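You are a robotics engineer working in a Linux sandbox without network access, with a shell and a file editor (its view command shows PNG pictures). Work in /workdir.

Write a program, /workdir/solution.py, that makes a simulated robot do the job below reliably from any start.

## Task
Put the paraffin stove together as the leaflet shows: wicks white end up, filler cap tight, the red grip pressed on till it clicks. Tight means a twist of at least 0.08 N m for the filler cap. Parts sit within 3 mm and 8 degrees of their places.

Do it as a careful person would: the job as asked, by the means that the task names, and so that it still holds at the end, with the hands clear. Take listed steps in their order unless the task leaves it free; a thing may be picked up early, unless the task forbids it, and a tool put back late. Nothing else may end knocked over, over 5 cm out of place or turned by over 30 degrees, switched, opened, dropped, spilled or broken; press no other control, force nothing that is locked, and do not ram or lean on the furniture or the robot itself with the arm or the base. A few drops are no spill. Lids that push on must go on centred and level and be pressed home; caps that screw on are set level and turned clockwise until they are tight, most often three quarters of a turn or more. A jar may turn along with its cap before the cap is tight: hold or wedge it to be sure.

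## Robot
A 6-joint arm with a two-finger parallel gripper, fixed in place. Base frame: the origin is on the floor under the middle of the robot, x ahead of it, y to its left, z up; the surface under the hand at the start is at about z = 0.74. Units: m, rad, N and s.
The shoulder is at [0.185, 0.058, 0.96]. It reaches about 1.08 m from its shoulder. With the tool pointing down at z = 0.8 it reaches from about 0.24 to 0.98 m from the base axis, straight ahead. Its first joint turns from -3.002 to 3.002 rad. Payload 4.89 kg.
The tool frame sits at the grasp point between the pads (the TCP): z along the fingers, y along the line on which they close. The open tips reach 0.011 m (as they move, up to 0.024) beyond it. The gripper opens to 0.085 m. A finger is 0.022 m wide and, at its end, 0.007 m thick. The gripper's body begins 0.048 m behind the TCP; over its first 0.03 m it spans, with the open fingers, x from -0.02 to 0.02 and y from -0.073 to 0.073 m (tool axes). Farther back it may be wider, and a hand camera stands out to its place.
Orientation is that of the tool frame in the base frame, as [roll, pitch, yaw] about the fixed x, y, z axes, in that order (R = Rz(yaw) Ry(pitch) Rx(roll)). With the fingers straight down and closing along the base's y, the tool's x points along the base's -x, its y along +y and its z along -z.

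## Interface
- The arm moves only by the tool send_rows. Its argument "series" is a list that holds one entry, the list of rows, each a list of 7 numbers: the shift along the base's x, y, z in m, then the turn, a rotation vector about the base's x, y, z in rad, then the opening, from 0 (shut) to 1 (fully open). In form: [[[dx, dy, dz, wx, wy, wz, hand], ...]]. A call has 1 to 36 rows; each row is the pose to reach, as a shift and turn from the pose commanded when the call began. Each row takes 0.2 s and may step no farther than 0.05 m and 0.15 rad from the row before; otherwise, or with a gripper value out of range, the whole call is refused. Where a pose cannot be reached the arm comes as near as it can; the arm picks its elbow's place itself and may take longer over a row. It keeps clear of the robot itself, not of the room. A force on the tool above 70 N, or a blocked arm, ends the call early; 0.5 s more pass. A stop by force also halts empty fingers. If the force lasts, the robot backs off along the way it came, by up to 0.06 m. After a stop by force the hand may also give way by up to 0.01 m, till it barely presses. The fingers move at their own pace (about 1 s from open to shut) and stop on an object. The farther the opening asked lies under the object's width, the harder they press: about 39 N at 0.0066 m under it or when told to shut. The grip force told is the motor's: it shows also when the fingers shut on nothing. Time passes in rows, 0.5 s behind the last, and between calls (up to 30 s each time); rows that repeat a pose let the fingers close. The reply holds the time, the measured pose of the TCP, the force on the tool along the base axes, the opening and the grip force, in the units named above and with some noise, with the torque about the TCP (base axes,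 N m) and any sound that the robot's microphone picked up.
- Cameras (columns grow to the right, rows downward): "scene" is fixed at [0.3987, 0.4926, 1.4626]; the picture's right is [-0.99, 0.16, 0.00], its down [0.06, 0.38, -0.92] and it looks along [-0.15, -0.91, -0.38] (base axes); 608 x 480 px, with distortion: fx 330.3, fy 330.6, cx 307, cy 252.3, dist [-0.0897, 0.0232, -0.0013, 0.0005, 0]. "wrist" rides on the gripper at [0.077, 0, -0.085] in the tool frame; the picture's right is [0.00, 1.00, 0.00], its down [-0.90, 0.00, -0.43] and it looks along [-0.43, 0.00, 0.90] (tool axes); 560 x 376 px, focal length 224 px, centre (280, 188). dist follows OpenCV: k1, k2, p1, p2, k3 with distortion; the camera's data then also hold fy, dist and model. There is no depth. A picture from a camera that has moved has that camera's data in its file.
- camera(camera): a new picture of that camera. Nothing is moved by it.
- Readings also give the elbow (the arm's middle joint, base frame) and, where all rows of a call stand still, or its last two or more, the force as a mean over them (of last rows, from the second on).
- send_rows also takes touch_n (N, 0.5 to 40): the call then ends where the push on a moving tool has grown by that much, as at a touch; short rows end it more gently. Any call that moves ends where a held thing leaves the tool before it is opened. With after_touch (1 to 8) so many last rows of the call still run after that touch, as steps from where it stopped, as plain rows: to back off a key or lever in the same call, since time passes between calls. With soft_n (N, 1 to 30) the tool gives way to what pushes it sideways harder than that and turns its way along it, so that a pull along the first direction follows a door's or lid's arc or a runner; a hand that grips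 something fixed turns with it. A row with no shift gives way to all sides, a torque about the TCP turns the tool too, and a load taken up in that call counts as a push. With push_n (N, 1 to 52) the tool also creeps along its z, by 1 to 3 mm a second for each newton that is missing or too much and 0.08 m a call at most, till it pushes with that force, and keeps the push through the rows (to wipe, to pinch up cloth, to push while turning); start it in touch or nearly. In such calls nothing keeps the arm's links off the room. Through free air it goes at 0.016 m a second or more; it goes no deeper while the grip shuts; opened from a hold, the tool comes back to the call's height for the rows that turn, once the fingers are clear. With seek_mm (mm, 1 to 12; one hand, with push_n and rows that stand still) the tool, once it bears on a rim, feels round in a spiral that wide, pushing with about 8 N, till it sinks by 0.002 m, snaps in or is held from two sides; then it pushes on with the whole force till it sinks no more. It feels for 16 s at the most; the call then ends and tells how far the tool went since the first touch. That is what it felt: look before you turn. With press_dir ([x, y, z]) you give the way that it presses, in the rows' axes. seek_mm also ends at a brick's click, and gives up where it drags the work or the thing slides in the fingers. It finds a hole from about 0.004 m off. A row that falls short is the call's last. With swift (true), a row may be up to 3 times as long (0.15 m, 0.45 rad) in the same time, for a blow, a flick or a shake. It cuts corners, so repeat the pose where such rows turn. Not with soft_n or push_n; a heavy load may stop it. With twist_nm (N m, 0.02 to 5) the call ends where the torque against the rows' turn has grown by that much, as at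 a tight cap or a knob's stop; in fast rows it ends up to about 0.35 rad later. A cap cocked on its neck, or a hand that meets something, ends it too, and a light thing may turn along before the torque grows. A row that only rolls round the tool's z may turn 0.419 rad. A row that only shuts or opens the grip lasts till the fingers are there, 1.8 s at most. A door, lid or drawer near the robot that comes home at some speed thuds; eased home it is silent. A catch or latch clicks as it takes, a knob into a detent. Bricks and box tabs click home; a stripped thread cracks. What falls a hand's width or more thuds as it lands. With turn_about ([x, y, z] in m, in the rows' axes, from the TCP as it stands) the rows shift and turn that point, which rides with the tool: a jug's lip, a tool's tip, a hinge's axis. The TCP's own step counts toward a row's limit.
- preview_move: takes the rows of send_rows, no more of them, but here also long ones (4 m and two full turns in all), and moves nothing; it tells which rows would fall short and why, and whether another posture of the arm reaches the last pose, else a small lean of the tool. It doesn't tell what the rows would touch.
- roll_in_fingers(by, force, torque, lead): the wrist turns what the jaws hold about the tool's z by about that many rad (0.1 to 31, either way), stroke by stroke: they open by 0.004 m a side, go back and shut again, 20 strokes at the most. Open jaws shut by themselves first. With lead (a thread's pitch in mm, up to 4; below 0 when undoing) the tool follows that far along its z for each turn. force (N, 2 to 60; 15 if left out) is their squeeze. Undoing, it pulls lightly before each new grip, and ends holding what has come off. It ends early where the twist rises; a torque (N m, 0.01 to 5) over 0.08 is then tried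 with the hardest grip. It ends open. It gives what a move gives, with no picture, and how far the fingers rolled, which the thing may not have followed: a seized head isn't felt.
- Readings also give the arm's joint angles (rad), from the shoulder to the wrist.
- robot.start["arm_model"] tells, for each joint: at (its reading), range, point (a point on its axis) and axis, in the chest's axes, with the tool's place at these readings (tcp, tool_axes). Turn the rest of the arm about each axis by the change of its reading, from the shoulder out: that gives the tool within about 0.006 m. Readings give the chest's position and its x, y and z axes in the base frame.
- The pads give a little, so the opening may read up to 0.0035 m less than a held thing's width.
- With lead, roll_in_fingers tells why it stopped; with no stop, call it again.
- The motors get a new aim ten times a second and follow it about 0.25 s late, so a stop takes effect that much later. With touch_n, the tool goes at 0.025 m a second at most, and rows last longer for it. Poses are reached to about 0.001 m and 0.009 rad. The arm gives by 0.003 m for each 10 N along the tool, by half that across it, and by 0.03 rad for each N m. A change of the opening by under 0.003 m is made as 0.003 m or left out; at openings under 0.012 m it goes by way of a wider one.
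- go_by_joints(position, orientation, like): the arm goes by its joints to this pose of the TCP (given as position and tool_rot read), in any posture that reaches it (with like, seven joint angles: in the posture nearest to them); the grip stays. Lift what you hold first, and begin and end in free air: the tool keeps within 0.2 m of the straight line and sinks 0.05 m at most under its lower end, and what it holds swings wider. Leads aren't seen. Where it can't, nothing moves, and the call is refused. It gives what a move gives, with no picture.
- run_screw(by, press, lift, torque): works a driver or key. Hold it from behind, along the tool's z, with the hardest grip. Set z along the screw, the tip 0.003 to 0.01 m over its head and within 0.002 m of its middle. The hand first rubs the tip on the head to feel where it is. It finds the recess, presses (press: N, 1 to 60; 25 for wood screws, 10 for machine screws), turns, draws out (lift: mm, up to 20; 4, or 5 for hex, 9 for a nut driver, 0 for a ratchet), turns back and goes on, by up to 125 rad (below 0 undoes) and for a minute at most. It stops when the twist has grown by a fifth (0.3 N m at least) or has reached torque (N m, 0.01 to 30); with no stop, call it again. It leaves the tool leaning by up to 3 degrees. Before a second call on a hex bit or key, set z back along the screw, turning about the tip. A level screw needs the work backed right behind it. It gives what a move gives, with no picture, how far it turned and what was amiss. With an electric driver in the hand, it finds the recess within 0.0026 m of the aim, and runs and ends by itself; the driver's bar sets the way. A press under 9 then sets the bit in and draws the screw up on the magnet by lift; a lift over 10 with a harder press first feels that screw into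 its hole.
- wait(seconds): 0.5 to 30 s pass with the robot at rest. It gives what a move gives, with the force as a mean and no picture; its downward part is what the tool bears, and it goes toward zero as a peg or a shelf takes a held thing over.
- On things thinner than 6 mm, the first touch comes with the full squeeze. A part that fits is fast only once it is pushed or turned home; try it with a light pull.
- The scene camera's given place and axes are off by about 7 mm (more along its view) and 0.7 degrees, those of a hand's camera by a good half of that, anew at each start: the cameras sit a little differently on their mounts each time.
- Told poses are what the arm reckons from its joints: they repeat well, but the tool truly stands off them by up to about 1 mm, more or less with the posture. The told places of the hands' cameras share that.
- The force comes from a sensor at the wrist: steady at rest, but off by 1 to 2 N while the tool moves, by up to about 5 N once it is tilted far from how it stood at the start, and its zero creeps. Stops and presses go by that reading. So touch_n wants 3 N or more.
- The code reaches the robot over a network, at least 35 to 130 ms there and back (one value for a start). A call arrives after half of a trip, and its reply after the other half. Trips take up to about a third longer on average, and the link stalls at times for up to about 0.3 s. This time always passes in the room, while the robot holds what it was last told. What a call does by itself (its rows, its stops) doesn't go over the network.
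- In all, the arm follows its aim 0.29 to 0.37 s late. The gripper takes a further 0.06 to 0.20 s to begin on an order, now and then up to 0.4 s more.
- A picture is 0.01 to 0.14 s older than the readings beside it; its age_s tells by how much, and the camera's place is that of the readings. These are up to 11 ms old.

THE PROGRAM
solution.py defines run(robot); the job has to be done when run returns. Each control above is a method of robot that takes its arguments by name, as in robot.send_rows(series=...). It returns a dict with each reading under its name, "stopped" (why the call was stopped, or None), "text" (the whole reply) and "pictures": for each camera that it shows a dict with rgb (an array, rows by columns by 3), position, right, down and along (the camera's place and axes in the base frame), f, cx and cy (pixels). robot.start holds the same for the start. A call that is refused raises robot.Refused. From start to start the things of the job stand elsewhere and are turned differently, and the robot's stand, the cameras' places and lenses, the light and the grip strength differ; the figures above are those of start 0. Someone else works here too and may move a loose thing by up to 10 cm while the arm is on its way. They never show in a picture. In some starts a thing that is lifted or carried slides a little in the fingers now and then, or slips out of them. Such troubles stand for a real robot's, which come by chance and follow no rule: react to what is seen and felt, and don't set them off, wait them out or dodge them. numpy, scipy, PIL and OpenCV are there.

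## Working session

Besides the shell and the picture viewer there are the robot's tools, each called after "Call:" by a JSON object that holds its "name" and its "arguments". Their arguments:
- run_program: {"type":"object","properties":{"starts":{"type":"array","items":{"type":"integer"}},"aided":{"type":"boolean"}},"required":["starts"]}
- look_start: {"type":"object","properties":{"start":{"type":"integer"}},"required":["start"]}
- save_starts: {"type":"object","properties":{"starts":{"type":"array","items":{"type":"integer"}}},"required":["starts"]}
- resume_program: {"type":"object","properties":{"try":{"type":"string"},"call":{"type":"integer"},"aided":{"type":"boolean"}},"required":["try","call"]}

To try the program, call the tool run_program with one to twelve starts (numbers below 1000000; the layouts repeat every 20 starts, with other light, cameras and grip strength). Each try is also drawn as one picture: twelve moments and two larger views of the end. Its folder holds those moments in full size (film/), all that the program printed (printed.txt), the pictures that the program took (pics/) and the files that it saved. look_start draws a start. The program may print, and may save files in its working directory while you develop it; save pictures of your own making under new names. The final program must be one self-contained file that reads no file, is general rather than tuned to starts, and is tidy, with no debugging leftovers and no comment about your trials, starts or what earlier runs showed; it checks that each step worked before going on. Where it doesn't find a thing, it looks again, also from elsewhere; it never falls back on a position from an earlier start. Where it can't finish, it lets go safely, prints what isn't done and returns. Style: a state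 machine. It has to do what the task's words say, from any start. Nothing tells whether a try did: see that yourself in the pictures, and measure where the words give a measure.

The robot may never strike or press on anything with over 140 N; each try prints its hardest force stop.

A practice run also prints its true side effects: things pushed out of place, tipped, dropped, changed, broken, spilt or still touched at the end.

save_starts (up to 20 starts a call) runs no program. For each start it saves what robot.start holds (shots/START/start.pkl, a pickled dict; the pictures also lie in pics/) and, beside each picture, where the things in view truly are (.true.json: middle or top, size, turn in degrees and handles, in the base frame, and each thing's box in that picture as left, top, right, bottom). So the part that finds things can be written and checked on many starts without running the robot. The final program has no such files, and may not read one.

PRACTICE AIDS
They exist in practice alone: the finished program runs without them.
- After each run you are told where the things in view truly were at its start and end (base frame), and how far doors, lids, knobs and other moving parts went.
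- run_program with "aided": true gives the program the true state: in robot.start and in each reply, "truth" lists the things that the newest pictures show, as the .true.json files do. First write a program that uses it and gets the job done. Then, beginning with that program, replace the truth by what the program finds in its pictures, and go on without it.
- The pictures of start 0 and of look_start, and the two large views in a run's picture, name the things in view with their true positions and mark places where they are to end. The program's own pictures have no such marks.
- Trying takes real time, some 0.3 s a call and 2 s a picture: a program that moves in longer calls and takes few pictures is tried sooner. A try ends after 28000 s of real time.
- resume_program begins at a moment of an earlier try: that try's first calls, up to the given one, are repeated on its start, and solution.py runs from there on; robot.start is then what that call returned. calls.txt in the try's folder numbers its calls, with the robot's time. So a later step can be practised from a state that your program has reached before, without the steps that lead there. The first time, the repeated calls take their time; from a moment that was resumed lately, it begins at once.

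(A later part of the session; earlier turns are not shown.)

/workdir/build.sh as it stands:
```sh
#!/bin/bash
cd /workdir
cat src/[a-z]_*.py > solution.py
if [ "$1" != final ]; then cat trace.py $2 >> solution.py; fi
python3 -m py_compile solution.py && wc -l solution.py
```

```bash
cd /workdir; wc -l src/*.py trace.py; ./build.sh; python3 -c "
import solution; print([n for n in dir(solution.Job) if not n.startswith('_')])"
```

```text
   86 src/a_head.py
  176 src/b_arm.py
  142 src/c_view.py
  207 src/d_shapes.py
  138 src/e_fit.py
  125 src/f_bench.py
  272 src/g_job.py
   56 trace.py
 1202 total
1202 solution.py
['LOOSE', 'above_seat', 'aim', 'approach', 'calibrate', 'carry', 'check', 'choose', 'confirm', 'find_part', 'find_stove', 'finish', 'insert', 'look', 'look_from', 'press', 'recover', 'release', 'run', 'search', 'sight', 'survey', 'take', 'tighten', 'travel']
```

Call:
{"name": "run_program", "arguments": {"starts": [1]}}

```text
start 1: the program ran to its end; ended at 618 s after 282 calls; force stops 0; side effects: none; picture: runs/008_start1/film.png
truly, at the start (base frame, m): stove wick middle [0.606, -0.217, 0.77], turned -135.0 degrees; stove wick middle [0.585, -0.238, 0.77], turned -135.0 degrees; stove wick middle [0.564, -0.26, 0.77], turned -135.0 degrees; stove wick middle [0.542, -0.281, 0.77], turned -135.0 degrees; stove wick middle [0.582, -0.193, 0.77], turned -135.0 degrees; stove wick middle [0.561, -0.214, 0.77], turned -135.0 degrees; stove wick middle [0.54, -0.235, 0.77], turned -135.0 degrees; stove wick middle [0.518, -0.257, 0.77], turned -135.0 degrees; small pierced sleeve middle [0.306, -0.639, 0.777], turned -137.0 degrees; large pierced sleeve middle [0.235, -0.88, 0.78], turned 33.0 degrees; heat shield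 middle [0.387, -0.769, 0.789], turned -140.0 degrees; flame spreader middle [0.181, -0.713, 0.753], turned 12.0 degrees; stove post middle [0.71, -0.158, 0.816], turned -135.0 degrees; stove post middle [0.735, -0.184, 0.816], turned -135.0 degrees; stove post middle [0.761, -0.209, 0.816], turned -135.0 degrees; pot ring middle [0.68, -0.346, 0.75], turned 138.0 degrees
truly, at the end (base frame, m): stove wick middle [0.443, -0.53, 0.824], turned 151.0 degrees; stove wick middle [0.443, -0.496, 0.824], turned -176.0 degrees; stove wick middle [0.468, -0.471, 0.824], turned -142.0 degrees; stove wick middle [0.502, -0.471, 0.824], turned 165.0 degrees; small pierced sleeve middle [0.485, -0.513, 0.867], turned -107.0 degrees; large pierced sleeve middle [0.485, -0.513, 0.87], turned 64.0 degrees; heat shield middle [0.485, -0.513, 0.879], turned -126.0 degrees; flame spreader middle [0.485, -0.514, 0.911], turned 41.0 degrees; stove post middle [0.385, -0.539, 0.871], turned -105.0 degrees; stove post middle [0.511, -0.413, 0.871], turned 135.0 degrees; stove post middle [0.558, -0.585, 0.871], turned -165.0 degrees; pot ring middle [0.474, -0.516, 0.945], turned 105.0 degrees; filler cap middle [0.449, -0.645, 0.805], turned 79.0 degrees; lever grip middle [0.389, -0.417, 0.82], turned 27.0 degrees; stove tank middle [0.469, -0.51, 0.788], turned -135.0 degrees; stove leaflet middle [0.733, -0.633, 0.873], turned -133.0 degrees
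```

```bash
cd /workdir; ls runs/008_start1; grep -v "^      t" runs/008_start1/trace.txt | grep -v "   pic" | cut -c1-150 | head -150
```

```text
calls.txt
film
film.png
log.pkl
pics
printed.txt
solution.py
trace.txt
find_stove 
     search stove ('sup 0.93', '[485.7 -511.5 739.3]', '135')
calibrate 
     fit STOVE sup 0.86 3798 [-0.1 -2.8 0.0 0.0 0.0 2.7] [-3.4 5.1 -0.2 7.6 4.1 -2.4]
survey 
     search wick rack ('sup 0.69', '[563.0 -238.4 739.9]', '45')
     search post rack ('sup 0.87', '[736.8 -185.3 739.9]', '135')
     search heat shield ('sup 0.82', '[388.6 -771.7 739.9]', '0')
     search large sleeve ('sup 0.77', '[236.8 -881.3 739.9]', '0')
     search small sleeve ('sup 0.83', '[307.6 -641.3 739.9]', '0')
     search pot ring ('sup 0.98', '[688.2 -340.5 739.9]', '48')
     search flame spreader ('sup 0.90', '[181.7 -713.7 739.9]', '0')
     search filler cap ('sup 0.93', '[368.7 -366.5 739.9]', '0')
     search red grip ('sup 1.00', '[245.5 -586.6 739.9]', '0')
approach filler cap#0
     fit CAP sup 0.89 37 [0.1 -0.7 0.0 0.0 0.0 0.0] 
     colour 1.00
take filler cap#0
carry filler cap#0
aim filler cap#0
     fit CAP sup 0.52 21 [0.3 0.4 -0.6 -1.4 1.7 -0.1] 
     fit STOVE sup 0.89 238 [0.3 0.2 0.0 0.0 0.0 0.8] 
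   above seat 31.4 off [0.4 -0.8] tilt 0.006
insert filler cap#0
   above seat 4.9 off [0.3 -0.5] tilt 0.006
tighten filler cap#0
release filler cap#0
check filler cap#0
     fit CAP sup 0.97 37 [-0.4 1.1 2.1 -0.8 -0.1 -0.0] 
     colour 1.00
approach red grip#1
     fit GRIP sup 0.94 34 [0.0 0.2 0.0 0.0 0.0 0.0] 
     colour 1.00
take red grip#1
carry red grip#1
aim red grip#1
     fit GRIP sup 0.93 15 [-0.4 0.0 0.5 -0.6 -4.4 -0.0] 
     fit STOVE sup 0.62 71 [-0.3 0.0 0.0 0.0 0.0 0.3] 
   above seat 35.2 off [-0.2 -0.4] tilt 0.007
insert red grip#1
   above seat 1.2 off [0.3 -0.6] tilt 0.008
release red grip#1
press red grip#1
check red grip#1
     fit GRIP sup 0.59 27 [0.1 -0.2 0.6 0.4 -0.2 0.0] 
     colour 1.00
approach wick#2
     fit WICK sup 0.80 44 [0.1 -0.1 0.0 0.0 0.0 0.0] 
     colour 1.00
take wick#2
carry wick#2
aim wick#2
     fit WICK sup 0.95 37 [-0.7 -0.3 -2.0 1.8 0.1 0.0] 
     fit STOVE sup 0.95 484 [-0.0 -0.2 0.0 0.0 0.0 1.3] 
   above seat 64.4 off [-0.2 0.3] tilt 0.005
insert wick#2
   above seat 1.8 off [0.0 -0.3] tilt 0.005
release wick#2
check wick#2
     fit WICK sup 0.92 36 [0.2 -0.1 0.4 0.7 2.0 -0.0] 
     colour 1.00
approach wick#3
     fit WICK sup 0.84 44 [0.3 0.0 0.0 0.0 0.0 0.0] 
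     colour 1.00
take wick#3
carry wick#3
aim wick#3
     fit WICK sup 0.63 38 [-0.3 -0.4 -0.8 5.0 10.0 -0.0] 
     fit STOVE sup 0.95 555 [0.2 -0.1 0.0 0.0 0.0 0.3] 
   above seat 63.8 off [-0.2 -0.5] tilt 0.011
insert wick#3
   above seat 0.7 off [-1.1 -0.3] tilt 0.011
release wick#3
check wick#3
     fit WICK sup 0.94 36 [-0.3 0.4 -0.2 -0.2 -2.0 -0.0] 
     colour 1.00
approach wick#4
     fit WICK sup 0.82 44 [0.2 -0.3 0.0 0.0 0.0 0.0] 
     colour 1.00
take wick#4
carry wick#4
aim wick#4
     fit WICK sup 0.80 35 [-0.6 0.1 -0.6 -0.5 -8.4 0.0] 
     fit STOVE sup 0.93 581 [0.1 -0.3 0.0 0.0 0.0 1.2] 
   above seat 63.9 off [0.3 0.5] tilt 0.006
insert wick#4
   above seat 0.6 off [-0.1 0.2] tilt 0.006
release wick#4
check wick#4
     fit WICK sup 0.94 36 [-0.1 0.0 0.3 -0.8 1.6 -0.0] 
     colour 1.00
approach wick#5
     fit WICK sup 0.86 44 [0.4 -0.1 0.0 0.0 0.0 0.0] 
     colour 1.00
take wick#5
carry wick#5
aim wick#5
     fit WICK sup 0.89 38 [-0.6 -0.3 -0.2 3.7 -8.9 0.0] 
     fit STOVE sup 0.95 593 [0.1 -0.3 0.0 0.0 0.0 1.5] 
   above seat 63.5 off [0.1 -0.5] tilt 0.008
insert wick#5
   above seat 0.1 off [0.5 -0.6] tilt 0.008
release wick#5
check wick#5
     fit WICK sup 0.92 36 [0.0 0.1 0.3 -0.3 1.4 -0.0] 
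     colour 1.00
approach wick#6
     fit WICK sup 0.86 44 [0.6 -0.6 0.0 0.0 0.0 0.0] 
     colour 1.00
take wick#6
carry wick#6
aim wick#6
     fit WICK sup 0.81 37 [-0.8 -0.1 -1.1 3.5 -3.5 -0.0] 
     fit STOVE sup 0.97 575 [0.0 -0.1 0.0 0.0 0.0 1.6] 
   above seat 63.8 off [0.2 -0.0] tilt 0.006
insert wick#6
   above seat 1.2 off [0.2 -0.1] tilt 0.006
release wick#6
check wick#6
     fit WICK sup 0.94 36 [-0.1 0.0 0.1 -1.7 1.4 0.0] 
     colour 1.00
approach wick#7
     fit WICK sup 0.86 44 [0.5 -0.1 0.0 0.0 0.0 0.0] 
     colour 1.00
take wick#7
carry wick#7
aim wick#7
     fit WICK sup 0.73 33 [-0.5 0.4 -0.6 -4.6 -3.0 -0.1] 
     fit STOVE sup 0.90 545 [0.4 -0.2 0.0 0.0 0.0 0.9] 
   above seat 63.3 off [-0.1 -0.1] tilt 0.005
insert wick#7
   above seat 0.7 off [-0.1 0.2] tilt 0.005
release wick#7
check wick#7
     fit WICK sup 0.94 36 [-0.1 0.3 -0.1 0.1 -0.9 -0.0] 
     colour 1.00
approach wick#8
     fit WICK sup 0.77 44 [0.4 -0.0 0.0 0.0 0.0 0.0] 
     colour 1.00
take wick#8
carry wick#8
aim wick#8
     fit WICK sup 0.80 35 [-0.5 -0.4 -0.3 4.2 -9.6 0.0] 
     fit STOVE sup 0.91 543 [0.2 -0.1 0.0 0.0 0.0 1.1] 
   above seat 62.7 off [-0.3 -0.1] tilt 0.010
insert wick#8
   above seat 0.5 off [0.2 0.2] tilt 0.011
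release wick#8
check wick#8
     fit WICK sup 0.92 36 [0.1 0.4 0.2 -0.4 1.0 0.0] 
```

View /workdir/runs/008_start1/film.png

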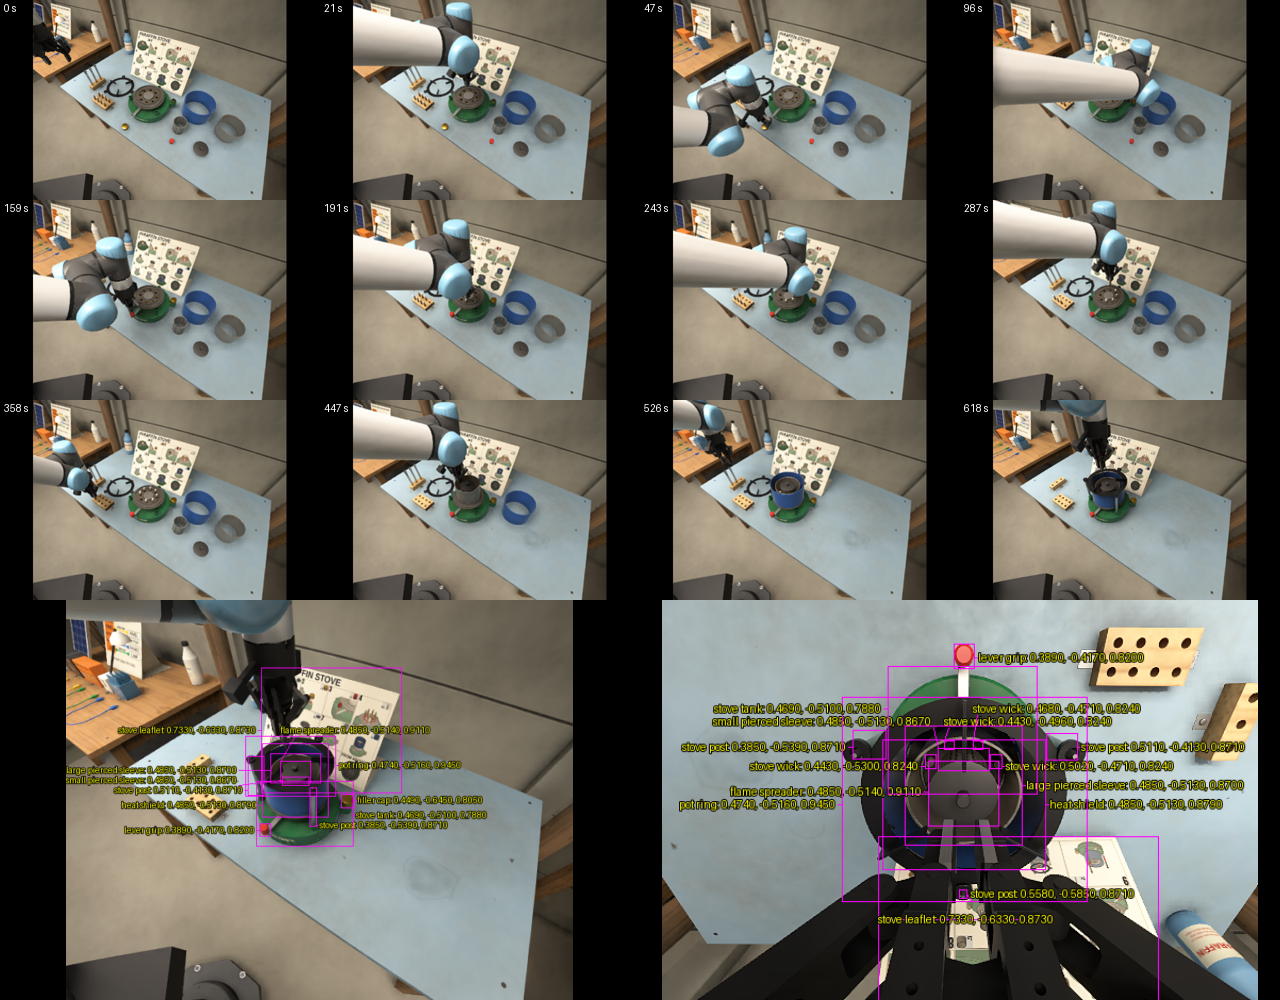

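```bash
cd /workdir; T=runs/008_start1/trace.txt; awk '/^insert filler/,/^check filler/' $T | cut -c1-260;  awk '/^insert red/,/^check red/' $T | cut -c1-200; awk '/^approach small/,0' $T | grep -v "^      t" | grep -v "   pic" | cut -c1-120 | grep -v "^take\|^carry\|^release"; awk '/^take pot/,0' $T | grep "^      t" | cut -c1-140
```

```text
insert filler cap#0
      t63.8 [450.4 -647.2 827.6] F [0.2, 0.6, 0.7] gap 33.5 joints allow a turn about the tool's z of: [3.142, -2.793] | stopped in row 11: the force on the tool changed by as much as was asked; the commanded pose now lies on the r
   above seat 4.9 off [0.3 -0.5] tilt 0.006
tighten filler cap#0
      t95.9 [449.4 -645.4 825.3] F [-0.1, 0.5, -0.4] gap 50.3 fingers rolled: 7.994 | strokes: 4
      t133.6 [449.0 -645.0 824.0] F [0.2, 0.3, 0.1] gap 49.9 fingers rolled: 4.555 | strokes: 4 | stopped: the twist at the wrist rose to the torque asked for
release filler cap#0
      t135.3 [449.1 -645.0 856.0] F [-0.2, 0.5, -0.8] gap 49.9 joints allow a turn about the tool's z of: [2.967, -2.967]
check filler cap#0
insert red grip#1
      t155.2 [389.6 -419.0 839.5] F [0.3, 0.0, 1.2] gap 21.8 joints allow a turn about the tool's z of: [3.316, -2.618] | stopped in row 14: the force on the tool changed by as much as was asked; the 
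   above seat 1.2 off [0.3 -0.6] tilt 0.008
release red grip#1
      t156.3 [389.6 -419.0 839.5] F [0.3, 0.3, -0.0] gap 29.6 joints allow a turn about the tool's z of: [3.316, -2.618]
      t158.3 [389.7 -418.2 877.2] F [0.1, 0.8, -0.3] gap 29.6 joints allow a turn about the tool's z of: [3.316, -2.618]
press red grip#1
      t159.4 [389.7 -418.3 872.9] F [-0.1, 0.6, -0.3] gap 0.0 joints allow a turn about the tool's z of: [3.316, -2.618]
      t160.4 [389.7 -418.3 873.0] F [-0.1, 0.7, -0.1] gap 0.0 joints allow a turn about the tool's z of: [3.316, -2.618]
      t164.2 [390.0 -418.0 856.3] F [0.4, 1.2, 1.4] gap 0.0 joints allow a turn about the tool's z of: [3.316, -2.618] | heard: snap | stopped in row 16: the force on the tool changed by as much as wa
      t166.0 [390.0 -418.2 885.6] F [0.1, 0.6, -0.6] gap 0.0 joints allow a turn about the tool's z of: [3.316, -2.618]
check red grip#1
approach small sleeve#10
     fit SMALL_SLEEVE sup 0.77 190 [-0.1 0.4 0.0 0.0 0.0 0.0] 
     colour 0.98
aim small sleeve#10
     fit SMALL_SLEEVE sup 0.84 141 [-0.1 -0.2 0.4 0.6 -4.1 0.0] 
     fit STOVE sup 0.92 451 [0.3 -0.1 0.0 0.0 0.0 1.2] 
     fit SMALL_SLEEVE sup 0.87 141 [0.2 -0.1 0.1 0.1 0.3 0.0] 
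     fit STOVE sup 0.94 414 [0.2 -0.2 0.0 0.0 0.0 1.2] 
   above seat 13.7 off [0.3 0.1] tilt 0.004
insert small sleeve#10
   above seat -0.5 off [0.2 0.3] tilt 0.004
check small sleeve#10
     fit SMALL_SLEEVE sup 0.88 153 [-0.1 0.5 -0.5 -0.6 3.8 -0.0] 
     colour 0.77
approach flame spreader#11
     fit SPREADER sup 0.87 69 [-0.0 -0.2 0.0 0.0 0.0 0.0] 
     colour 1.00
aim flame spreader#11
     fit SPREADER sup 0.62 48 [0.2 -0.3 -0.3 2.4 -8.7 -0.1] 
     fit STOVE sup 0.93 394 [-0.2 -0.2 0.0 0.0 0.0 1.1] 
   above seat 28.0 off [-0.2 -0.0] tilt 0.008
insert flame spreader#11
   above seat -0.8 off [0.0 -0.5] tilt 0.010
check flame spreader#11
     fit SPREADER sup 0.79 68 [0.8 -0.8 -0.8 3.1 2.4 0.0] 
     colour 1.00
approach large sleeve#12
     fit LARGE_SLEEVE sup 0.85 230 [-0.3 -0.3 0.0 0.0 0.0 0.0] 
     colour 0.97
aim large sleeve#12
     fit LARGE_SLEEVE sup 0.79 183 [-0.8 0.3 0.2 2.6 -0.8 -3.0] 
     fit STOVE sup 0.89 374 [-0.1 -0.1 0.0 0.0 0.0 0.8] 
     fit LARGE_SLEEVE sup 0.72 158 [-0.4 0.1 0.5 -1.8 5.8 -1.6] 
     fit STOVE sup 0.86 232 [0.3 -0.3 0.0 0.0 0.0 0.8] 
   above seat 12.5 off [0.4 0.2] tilt 0.004
insert large sleeve#12
   above seat -0.3 off [-0.2 -0.3] tilt 0.005
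check large sleeve#12
     fit LARGE_SLEEVE sup 0.84 201 [-0.0 -0.2 -0.4 2.7 -0.1 0.0] 
     colour 0.63
approach heat shield#13
     fit SHIELD sup 0.73 239 [-0.6 1.1 0.0 0.0 0.0 0.0] 
     colour 0.93
aim heat shield#13
     fit SHIELD sup 0.56 147 [-0.2 -0.5 -0.4 6.4 -18.2 1.0] 
     fit STOVE sup 0.77 176 [0.1 -0.4 0.0 0.0 0.0 0.4] 
     fit SHIELD sup 0.67 117 [-0.2 -0.1 0.1 -1.2 -2.7 0.8] 
     fit STOVE sup 0.74 148 [0.4 -0.3 0.0 0.0 0.0 0.9] 
   above seat 12.5 off [-0.3 0.3] tilt 0.006
insert heat shield#13
   above seat -0.2 off [-0.4 1.0] tilt 0.004
check heat shield#13
     fit SHIELD sup 0.76 203 [0.2 -0.4 0.9 -3.1 3.0 -0.0] 
     colour 0.47
approach post#14
     fit POST sup 0.62 88 [-0.2 -0.2 0.0 0.0 0.0 0.0] 
     colour 0.96
aim post#14
     fit POST sup 0.67 104 [0.6 0.5 -1.1 -4.0 4.7 0.2] 
     fit STOVE sup 0.67 272 [-0.1 -0.1 0.0 0.0 0.0 0.3] 
     fit POST sup 0.68 63 [-0.1 0.2 -0.3 10.1 6.1 -0.1] 
     fit STOVE sup 0.81 136 [0.1 -0.2 0.0 0.0 0.0 0.0] 
   above seat 28.3 off [-0.1 -0.1] tilt 0.013
insert post#14
   above seat 1.5 off [-0.4 -0.1] tilt 0.011
check post#14
     fit POST sup 0.68 63 [0.3 0.1 -0.1 -1.5 1.2 0.0] 
     colour 0.55
approach post#15
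     fit POST sup 0.69 88 [-0.2 -0.1 0.0 0.0 0.0 0.0] 
     colour 0.91
aim post#15
     fit POST sup 0.55 104 [0.7 1.3 -0.8 -4.1 13.2 0.2] 
     fit STOVE sup 0.68 151 [0.1 0.4 0.0 0.0 0.0 0.4] 
     fit POST sup 0.64 103 [0.5 0.2 -0.8 0.1 2.9 0.0] 
     fit STOVE sup 0.75 79 [0.1 0.5 0.0 0.0 0.0 -0.0] 
   above seat 29.1 off [0.2 0.5] tilt 0.016
insert post#15
   above seat 2.1 off [0.4 0.4] tilt 0.017
check post#15
     fit POST sup 0.67 94 [0.3 0.4 1.8 1.5 -2.3 -0.0] 
     colour 0.95
approach post#16
     fit POST sup 0.64 88 [-0.4 0.1 0.0 0.0 0.0 0.0] 
     colour 1.00
aim post#16
     fit POST sup 0.62 104 [0.5 -0.4 0.0 -3.1 12.7 0.1] 
     fit STOVE sup 0.72 148 [-0.2 -0.3 0.0 0.0 0.0 0.4] 
     fit POST sup 0.57 104 [0.6 -0.5 -0.8 -0.3 4.4 0.1] 
     fit STOVE sup 0.65 82 [-0.1 -0.1 0.0 0.0 0.0 0.3] 
   above seat 29.5 off [-0.1 0.4] tilt 0.006
insert post#16
   above seat 0.8 off [-0.2 -0.1] tilt 0.006
check post#16
     fit POST sup 0.64 96 [-0.3 -0.4 2.0 -2.2 0.1 -0.0] 
     colour 0.73
approach pot ring#17
     fit RING sup 0.97 179 [0.1 0.4 0.0 0.0 0.0 -1.3] 
     colour 1.00
aim pot ring#17
     fit RING sup 0.80 128 [-0.6 -0.2 -0.1 0.3 -0.5 -0.4] 
     fit STOVE sup 0.60 159 [0.1 -0.2 0.0 0.0 0.0 0.3] 
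   above seat 35.2 off [-0.4 -0.0] tilt 0.003
insert pot ring#17
   above seat 1.2 off [-0.4 0.2] tilt 0.001
check pot ring#17
     fit RING sup 0.74 156 [-0.2 0.0 1.3 -0.6 1.1 0.1] 
     colour 1.00
finish 
      t599.8 [635.7 -327.7 792.9] F [0.7, 0.6, 0.1] gap 17.9 joints allow a turn about the tool's z of: [3.491, -2.443]
      t601.9 [635.8 -327.7 767.5] F [0.1, 0.7, -0.2] gap 17.9 joints allow a turn about the tool's z of: [3.491, -2.443]
      t603.5 [635.7 -327.6 767.5] F [0.0, 0.9, 0.2] gap 3.1 joints allow a turn about the tool's z of: [3.491, -2.443]
      t604.8 [635.5 -327.7 783.0] F [0.3, 1.2, -2.7] gap 3.1 joints allow a turn about the tool's z of: [3.491, -2.443]
      t609.2 [446.9 -475.7 996.7] F [0.3, 0.6, -2.4] gap 3.1 joints allow a turn about the tool's z of: [3.316, -2.618]
      t612.9 [446.8 -475.5 962.7] F [0.1, 0.4, -2.2] gap 3.1 joints allow a turn about the tool's z of: [3.316, -2.618] | stopped in row 14:
      t614.0 [447.0 -475.5 962.8] F [0.1, 0.3, -0.8] gap 10.1 joints allow a turn about the tool's z of: [3.316, -2.618]
      t616.0 [446.7 -475.4 999.8] F [0.3, 0.8, -1.1] gap 10.1 joints allow a turn about the tool's z of: [3.316, -2.618]
      t617.9 [464.6 -493.3 1049.7] F [-0.2, 0.5, -0.7] gap 10.1 joints allow a turn about the tool's z of: [3.316, -2.618]
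```

```bash
cd /workdir && ls && wc -l src/* && cat build.sh && cat trace.py
```

```text
__pycache__
ba0.py
build.sh
dev.py
geo.py
m1.py
m2.py
m3.py
m4.py
m5.py
meas.py
mont.py
pics
pk.py
runs
shots
solution.py
src
start0
t1.py
t10.py
t2.py
t3.py
t4.py
t5.py
t6.py
t7.py
t8.py
t9.py
trace.py
v
x1.py
x2.py
x3.py
x4.py
x5.py
xh.py
xlib.py
   86 src/a_head.py
  176 src/b_arm.py
  142 src/c_view.py
  207 src/d_shapes.py
  138 src/e_fit.py
  125 src/f_bench.py
  272 src/g_job.py
 1146 total
#!/bin/bash
cd /workdir
cat src/[a-z]_*.py > solution.py
if [ "$1" != final ]; then cat trace.py $2 >> solution.py; fi
python3 -m py_compile solution.py && wc -l solution.py


# ---- development trace
import pickle as _pk
_LOG=[];_N=[0]
def _pp(p): return None if p is None else (p.p.copy(),p.R.copy())
def _mm(v): return '['+' '.join('%.1f'%(1000*x) for x in v)+']'
def _say(*a):
    open('trace.txt','a').write(' '.join(map(str,a))+'\n')
_look0=Job.look
def _look(self):
    v=_look0(self);v.n=_N[0];_N[0]+=1
    b=self.bench
    _LOG.append(dict(n=v.n,state=self._st,tool=_pp(v.tool),gap=v.gap,error=self.error.copy(),table=self.table,hold=_pp(self.hold),part=b.parts.index(self.part) if self.part else None,
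        stove=_pp(b.stove),racks={k.name:_pp(p) for k,p in b.racks.items()},poses=[_pp(p.pose) for p in b.parts],t=self.arm.reading['time_s'],
        picture={k:x for k,x in v.picture.items() if k!='rgb'}))
    _pk.dump(_LOG,open('log.pkl','wb'))
    _say('   pic',v.n);return v
Job.look=_look
_fit0=Fit.__init__;_Q=[0]
def _fit(self,shape,pose,views,*a,**k):
    _fit0(self,shape,pose,views,*a,**k)
    if not _Q[0]:
        nm=[n for n,x in globals().items() if x is shape][0]
        _say('     fit',nm,'sup %.2f'%self.support,self.count,_mm((self.state*self.scale)[:6]),_mm(self.change) if self.change.any() else '')
Fit.__init__=_fit
_search0=search
def search(kind,*a,**k):
    _Q[0]+=1
    try: f=_search0(kind,*a,**k)
    finally: _Q[0]-=1
    _say('     search',kind.name,f and ('sup %.2f'%f.support,_mm(f.pose.p),'%.0f'%np.degrees(f.pose.yaw)));return f
_cm0=colour_match
def colour_match(*a,**k):
    c=_cm0(*a,**k)
    if not _Q[0]: _say('     colour %.2f'%c)
    return c
_note0=Arm.note
def _note(self,r):
    _note0(self,r)
    ex=[l for l in r['text'].splitlines() if l.split(':')[0].strip() not in ('time_s','position','tool_rot','contact_force','moment','finger_gap','grasp_force','joint angles','elbow','chest position','chest axes','mean force')]
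    _say('      t%.1f'%r['time_s'],_mm(self.pose.p),'F',np.round(self.force,1).tolist(),'gap %.1f'%(1000*r['finger_gap']),' | '.join(e[:110] for e in ex).replace('the force on the tool changed by as much as was asked; the commanded pose now lies on the row','TOUCH'))
Arm.note=_note
def _wrap(name):
    f=getattr(Job,name)
    def g(self,*a):
        self._st=name;p=self.part
        _say('%s %s'%(name,'' if p is None else '%s#%d'%(p.kind.name,self.bench.parts.index(p))))
        try: r=f(self,*a)
        except Exception as e:
            _say('  !!',repr(e));raise
        if self.hold and self.target and name in('aim','insert'): _say('   above seat %.1f'%(1000*self.above_seat()),'off',_mm((self.arm.pose(self.hold.p)-self.target.p)[:2]),'tilt %.3f'%(self.arm.pose@self.hold).tilt)
        return r
    g.__name__=name;setattr(Job,name,g)
for _n in ('find_stove calibrate survey find_part approach take carry aim insert tighten release press check recover finish inspect put_back search_seat').split():
    if hasattr(Job,_n): _wrap(_n)
```

```bash
cd /workdir && cat src/a_head.py src/b_arm.py
```

```text
"""Assemble the paraffin stove in the leaflet's order, guided by the wrist camera and by touch."""
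import cv2
import numpy as np
from scipy.optimize import least_squares
from scipy.spatial.transform import Rotation

UP = np.array([0.0, 0.0, 1.0])
TAU = 2 * np.pi
TABLE = 0.74


# ---------------------------------------------------------------- geometry

def unit(v):
    return v / np.maximum(np.linalg.norm(v, axis=-1, keepdims=True), 1e-12)


def wrap(angle, period=TAU):
    return (angle + period / 2) % period - period / 2


def turn(vector):
    return Rotation.from_rotvec(vector).as_matrix()


def yawed(angle):
    return turn(UP * angle)


def radial(angle):
    angle = np.asarray(angle, float)
    return np.stack([np.cos(angle), np.sin(angle), np.zeros_like(angle)], -1)


def bearing(v):
    return float(np.arctan2(v[1], v[0]))


def flat(v):
    return float(np.hypot(v[0], v[1]))


def at_height(p, z):
    return np.array([p[0], p[1], z])


def hand_down(heading, lean=0.0):
    """Tool axes with the fingers down (leaning ahead by `lean`) and the camera facing `heading`."""
    return yawed(heading) @ turn([0, -lean, 0]) @ np.diag([-1.0, 1.0, -1.0])


class Pose:
    """A rigid frame: origin p and axes R (as columns)."""

    def __init__(self, p, R=None):
        self.p = np.array(p, float)
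        self.R = np.eye(3) if R is None else np.array(R, float)

    def __matmul__(self, other):
        return Pose(self.p + self.R @ other.p, self.R @ other.R)

    def __call__(self, points):
        return np.asarray(points, float) @ self.R.T + self.p

    def inv(self):
        return Pose(-self.R.T @ self.p, self.R.T)

    def nudged(self, step):
        """This frame shifted and turned about its origin, both in the outer axes."""
        return Pose(self.p + step[:3], turn(step[3:6]) @ self.R)

    @property
    def axis(self):
        return self.R[:, 2]

    @property
    def yaw(self):
        return bearing(self.R[:, 0])

    @property
    def tilt(self):
        return float(np.arccos(np.clip(self.R[2, 2], -1, 1)))


class Trouble(Exception):
    """A step did not go as planned; the text says what was seen or felt."""


# ---------------------------------------------------------------- the arm

FULL_GAP = 0.085
EASE = 0.008  # how much wider than a part the fingers open to let it go
CAMERA = np.array([0.077, 0, -0.085])


def tip_reach(gap):
    """How far the fingertips stand beyond the TCP; they swing on a parallel linkage."""
    return float(np.sqrt(0.05714 ** 2 - (gap / 2 - 0.0049) ** 2) - 0.0328)


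def hand_balls(gap):
    """The hand as balls in the tool frame: rows of x, y, z, radius."""
    tip, half = tip_reach(gap), gap / 2
    balls = [(0, 0, -0.088, 0.04), (0, 0, -0.13, 0.045), (0, 0, -0.18, 0.045), (0, 0, -0.24, 0.06),
             (0.088, 0, -0.1, 0.026), (0.06, 0, -0.12, 0.02), (-0.055, 0, -0.11, 0.026)]
    for side in (-1, 1):
        balls += [(x, side * (half + 0.0035), tip - z, 0.0035)
                  for x in (-0.008, 0, 0.008) for z in (0.0035, 0.013, 0.023, 0.034)]
        balls += [(x, side * (half + 0.008), tip - z, 0.006) for x in (-0.004, 0.004) for z in (0.02, 0.03)]
        balls += [(0, side * (half + 0.012), tip - 0.047, 0.016), (0, side * (0.04 + 0.18 * gap), -0.06, 0.02)]
    return np.array(balls)


class Reach:
    """What the arm can reach, from the link lengths in the robot's own model."""

    def __init__(self, start):
        model = start["arm_model"]
        points = np.array(model["point"]) + start["chest position"]
        tcp = np.array(model["tcp"]) + start["chest position"]
        along, hinge = np.array(model["tool_axes"][2]), np.array(model["axis"][1])

        def span(a, b):
            return np.linalg.norm(np.cross(b - a, hinge))

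        self.hand = (tcp - points[5]) @ along
        wrist = tcp - self.hand * along
        self.root = at_height(points[0], points[1][2])
        self.side = (wrist - self.root) @ hinge
        self.link = span(points[4], wrist)
        self.length = span(points[1], points[3]) + span(points[3], points[4])

    def azimuth(self, p):
        return bearing(p - self.root)

    def spare(self, pose):
        """How much further the two long links could stretch at this tool pose."""
        wrist = pose.p - self.hand * pose.axis - self.root
        swing = bearing(wrist) - np.arcsin(np.clip(self.side / max(flat(wrist), 1e-6), -1, 1))
        hinge = radial(swing + np.pi / 2)
        link = unit(np.cross(pose.axis, hinge))
        return self.length - np.linalg.norm(wrist - self.side * hinge - self.link * link)

    def leaned(self, pose):
        """The pose, leaning outward about the TCP no more than it takes to reach it."""
        hinge = radial(self.azimuth(pose.p) - np.pi / 2)
        for lean in np.arange(0, 0.7, 0.01):
            tried = Pose(pose.p, turn(hinge * lean) @ pose.R)
            if self.spare(tried) > 0.008:
                return tried
        return self.drawn_in(tried)

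    def drawn_in(self, pose):
        """The pose, moved toward the robot no more than it takes to reach it."""
        inward = -radial(self.azimuth(pose.p))
        for back in np.arange(0, 0.6, 0.005):
            tried = Pose(pose.p + inward * back, pose.R)
            if self.spare(tried) > 0.008:
                break
        return tried

    def heading(self, pose):
        """The way the camera faces, counted so that it never passes the wrist's stop."""
        azimuth = self.azimuth(pose.p)
        return azimuth + wrap(bearing(pose.R[:, 1]) - np.pi / 2 - azimuth)


class Arm:
    """Moves the tool, keeping track of the pose last commanded."""

    def __init__(self, robot):
        self.robot = robot
        self.reach = Reach(robot.start)
        self.reading = robot.start
        self.aim = self.pose
        self.opening = self.gap
        self.sounds = []
        self.lost = False

    @property
    def pose(self):
        return Pose(self.reading["position"], Rotation.from_euler("xyz", self.reading["tool_rot"]).as_matrix())

    @property
    def gap(self):
        return float(np.clip(self.reading["finger_gap"], 0, FULL_GAP))

    @property
    def force(self):
        return np.array(self.reading.get("mean force", self.reading["contact_force"]), float)

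    def note(self, reading):
        self.reading = reading
        self.sounds += [line[6:].strip() for line in reading["text"].splitlines() if line.startswith("heard:")]
        self.lost = self.lost or "left the tool" in (reading["stopped"] or "")

    def send(self, poses, **options):
        """Run the poses as rows; tell whether something stopped the arm on the way."""
        while poses:
            rows = []
            for pose in poses[:36]:
                spin = Rotation.from_matrix(pose.R @ self.aim.R.T).as_rotvec()
                if np.linalg.norm(spin) > 2.9:
                    break
                rows.append([*map(float, pose.p - self.aim.p), *map(float, spin), self.opening / FULL_GAP])
            self.note(self.robot.send_rows(series=[rows], **options))
            self.aim, poses = poses[len(rows) - 1], poses[len(rows):]
            if self.reading["stopped"] or "commanded pose" in self.reading["text"]:
                self.aim = self.pose
                return True
        return False

    def line(self, start, goal, step, spin=0.12):
        """Poses along a straight line, with the hand turning the way that the wrist allows."""
        first, last = self.reach.heading(start), self.reach.heading(goal)
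        base = yawed(-first) @ start.R
        tilt = Rotation.from_matrix(yawed(-last) @ goal.R @ base.T).as_rotvec()
        count = int(np.ceil(max(np.linalg.norm(goal.p - start.p) / step,
                                (abs(last - first) + np.linalg.norm(tilt)) / spin, 1)))
        return [Pose(start.p + (goal.p - start.p) * s, yawed(first + (last - first) * s) @ turn(tilt * s) @ base)
                for s in np.arange(1, count + 1) / count]

    def go(self, *goals, step=0.035):
        """Move through free air by way of these poses, and come to rest."""
        poses, last = [], self.aim
        for corner in goals:
            for pose in self.line(last, corner, step):
                pose = pose if self.reach.spare(pose) > 0.003 else self.reach.leaned(pose)
                poses += self.line(poses[-1] if poses else self.aim, pose, 0.048, 0.145)
            poses.append(poses[-1])
            last = corner
        if self.send(poses):
            raise Trouble(self.reading["stopped"] or "the arm fell short")
        if np.linalg.norm(self.pose.p - self.aim.p) > 0.004 and np.linalg.norm(self.force) < 6:
            self.aim = self.pose
            raise Trouble("the arm is not where it was sent")

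    def shift(self, offset, step=0.01):
        """Move by an offset without turning; tell whether the arm was stopped."""
        poses = self.line(self.aim, Pose(self.aim.p + offset, self.aim.R), step)
        return self.send(poses + poses[-1:])

    def feel(self, offset, force, step=0.004):
        """Move by an offset until the push has grown by `force`; tell whether it did."""
        return self.send(self.line(self.aim, Pose(self.aim.p + offset, self.aim.R), step), touch_n=force)

    def bring(self, point, target, tolerance=0.0005, tries=3):
        """Shift sideways until a point of the tool frame stands over the target."""
        for _ in range(tries):
            error = at_height(target - self.pose(point), 0)
            if flat(error) < tolerance:
                return
            self.shift(error * (1 if flat(error) > 0.0015 else 0.7))

    def set_gap(self, gap):
        self.opening = float(np.clip(gap, 0, FULL_GAP))
        self.send([self.aim])
        self.lost = False

    def rest(self, seconds=0.5):
        self.note(self.robot.wait(seconds=seconds))
        return self.force
```

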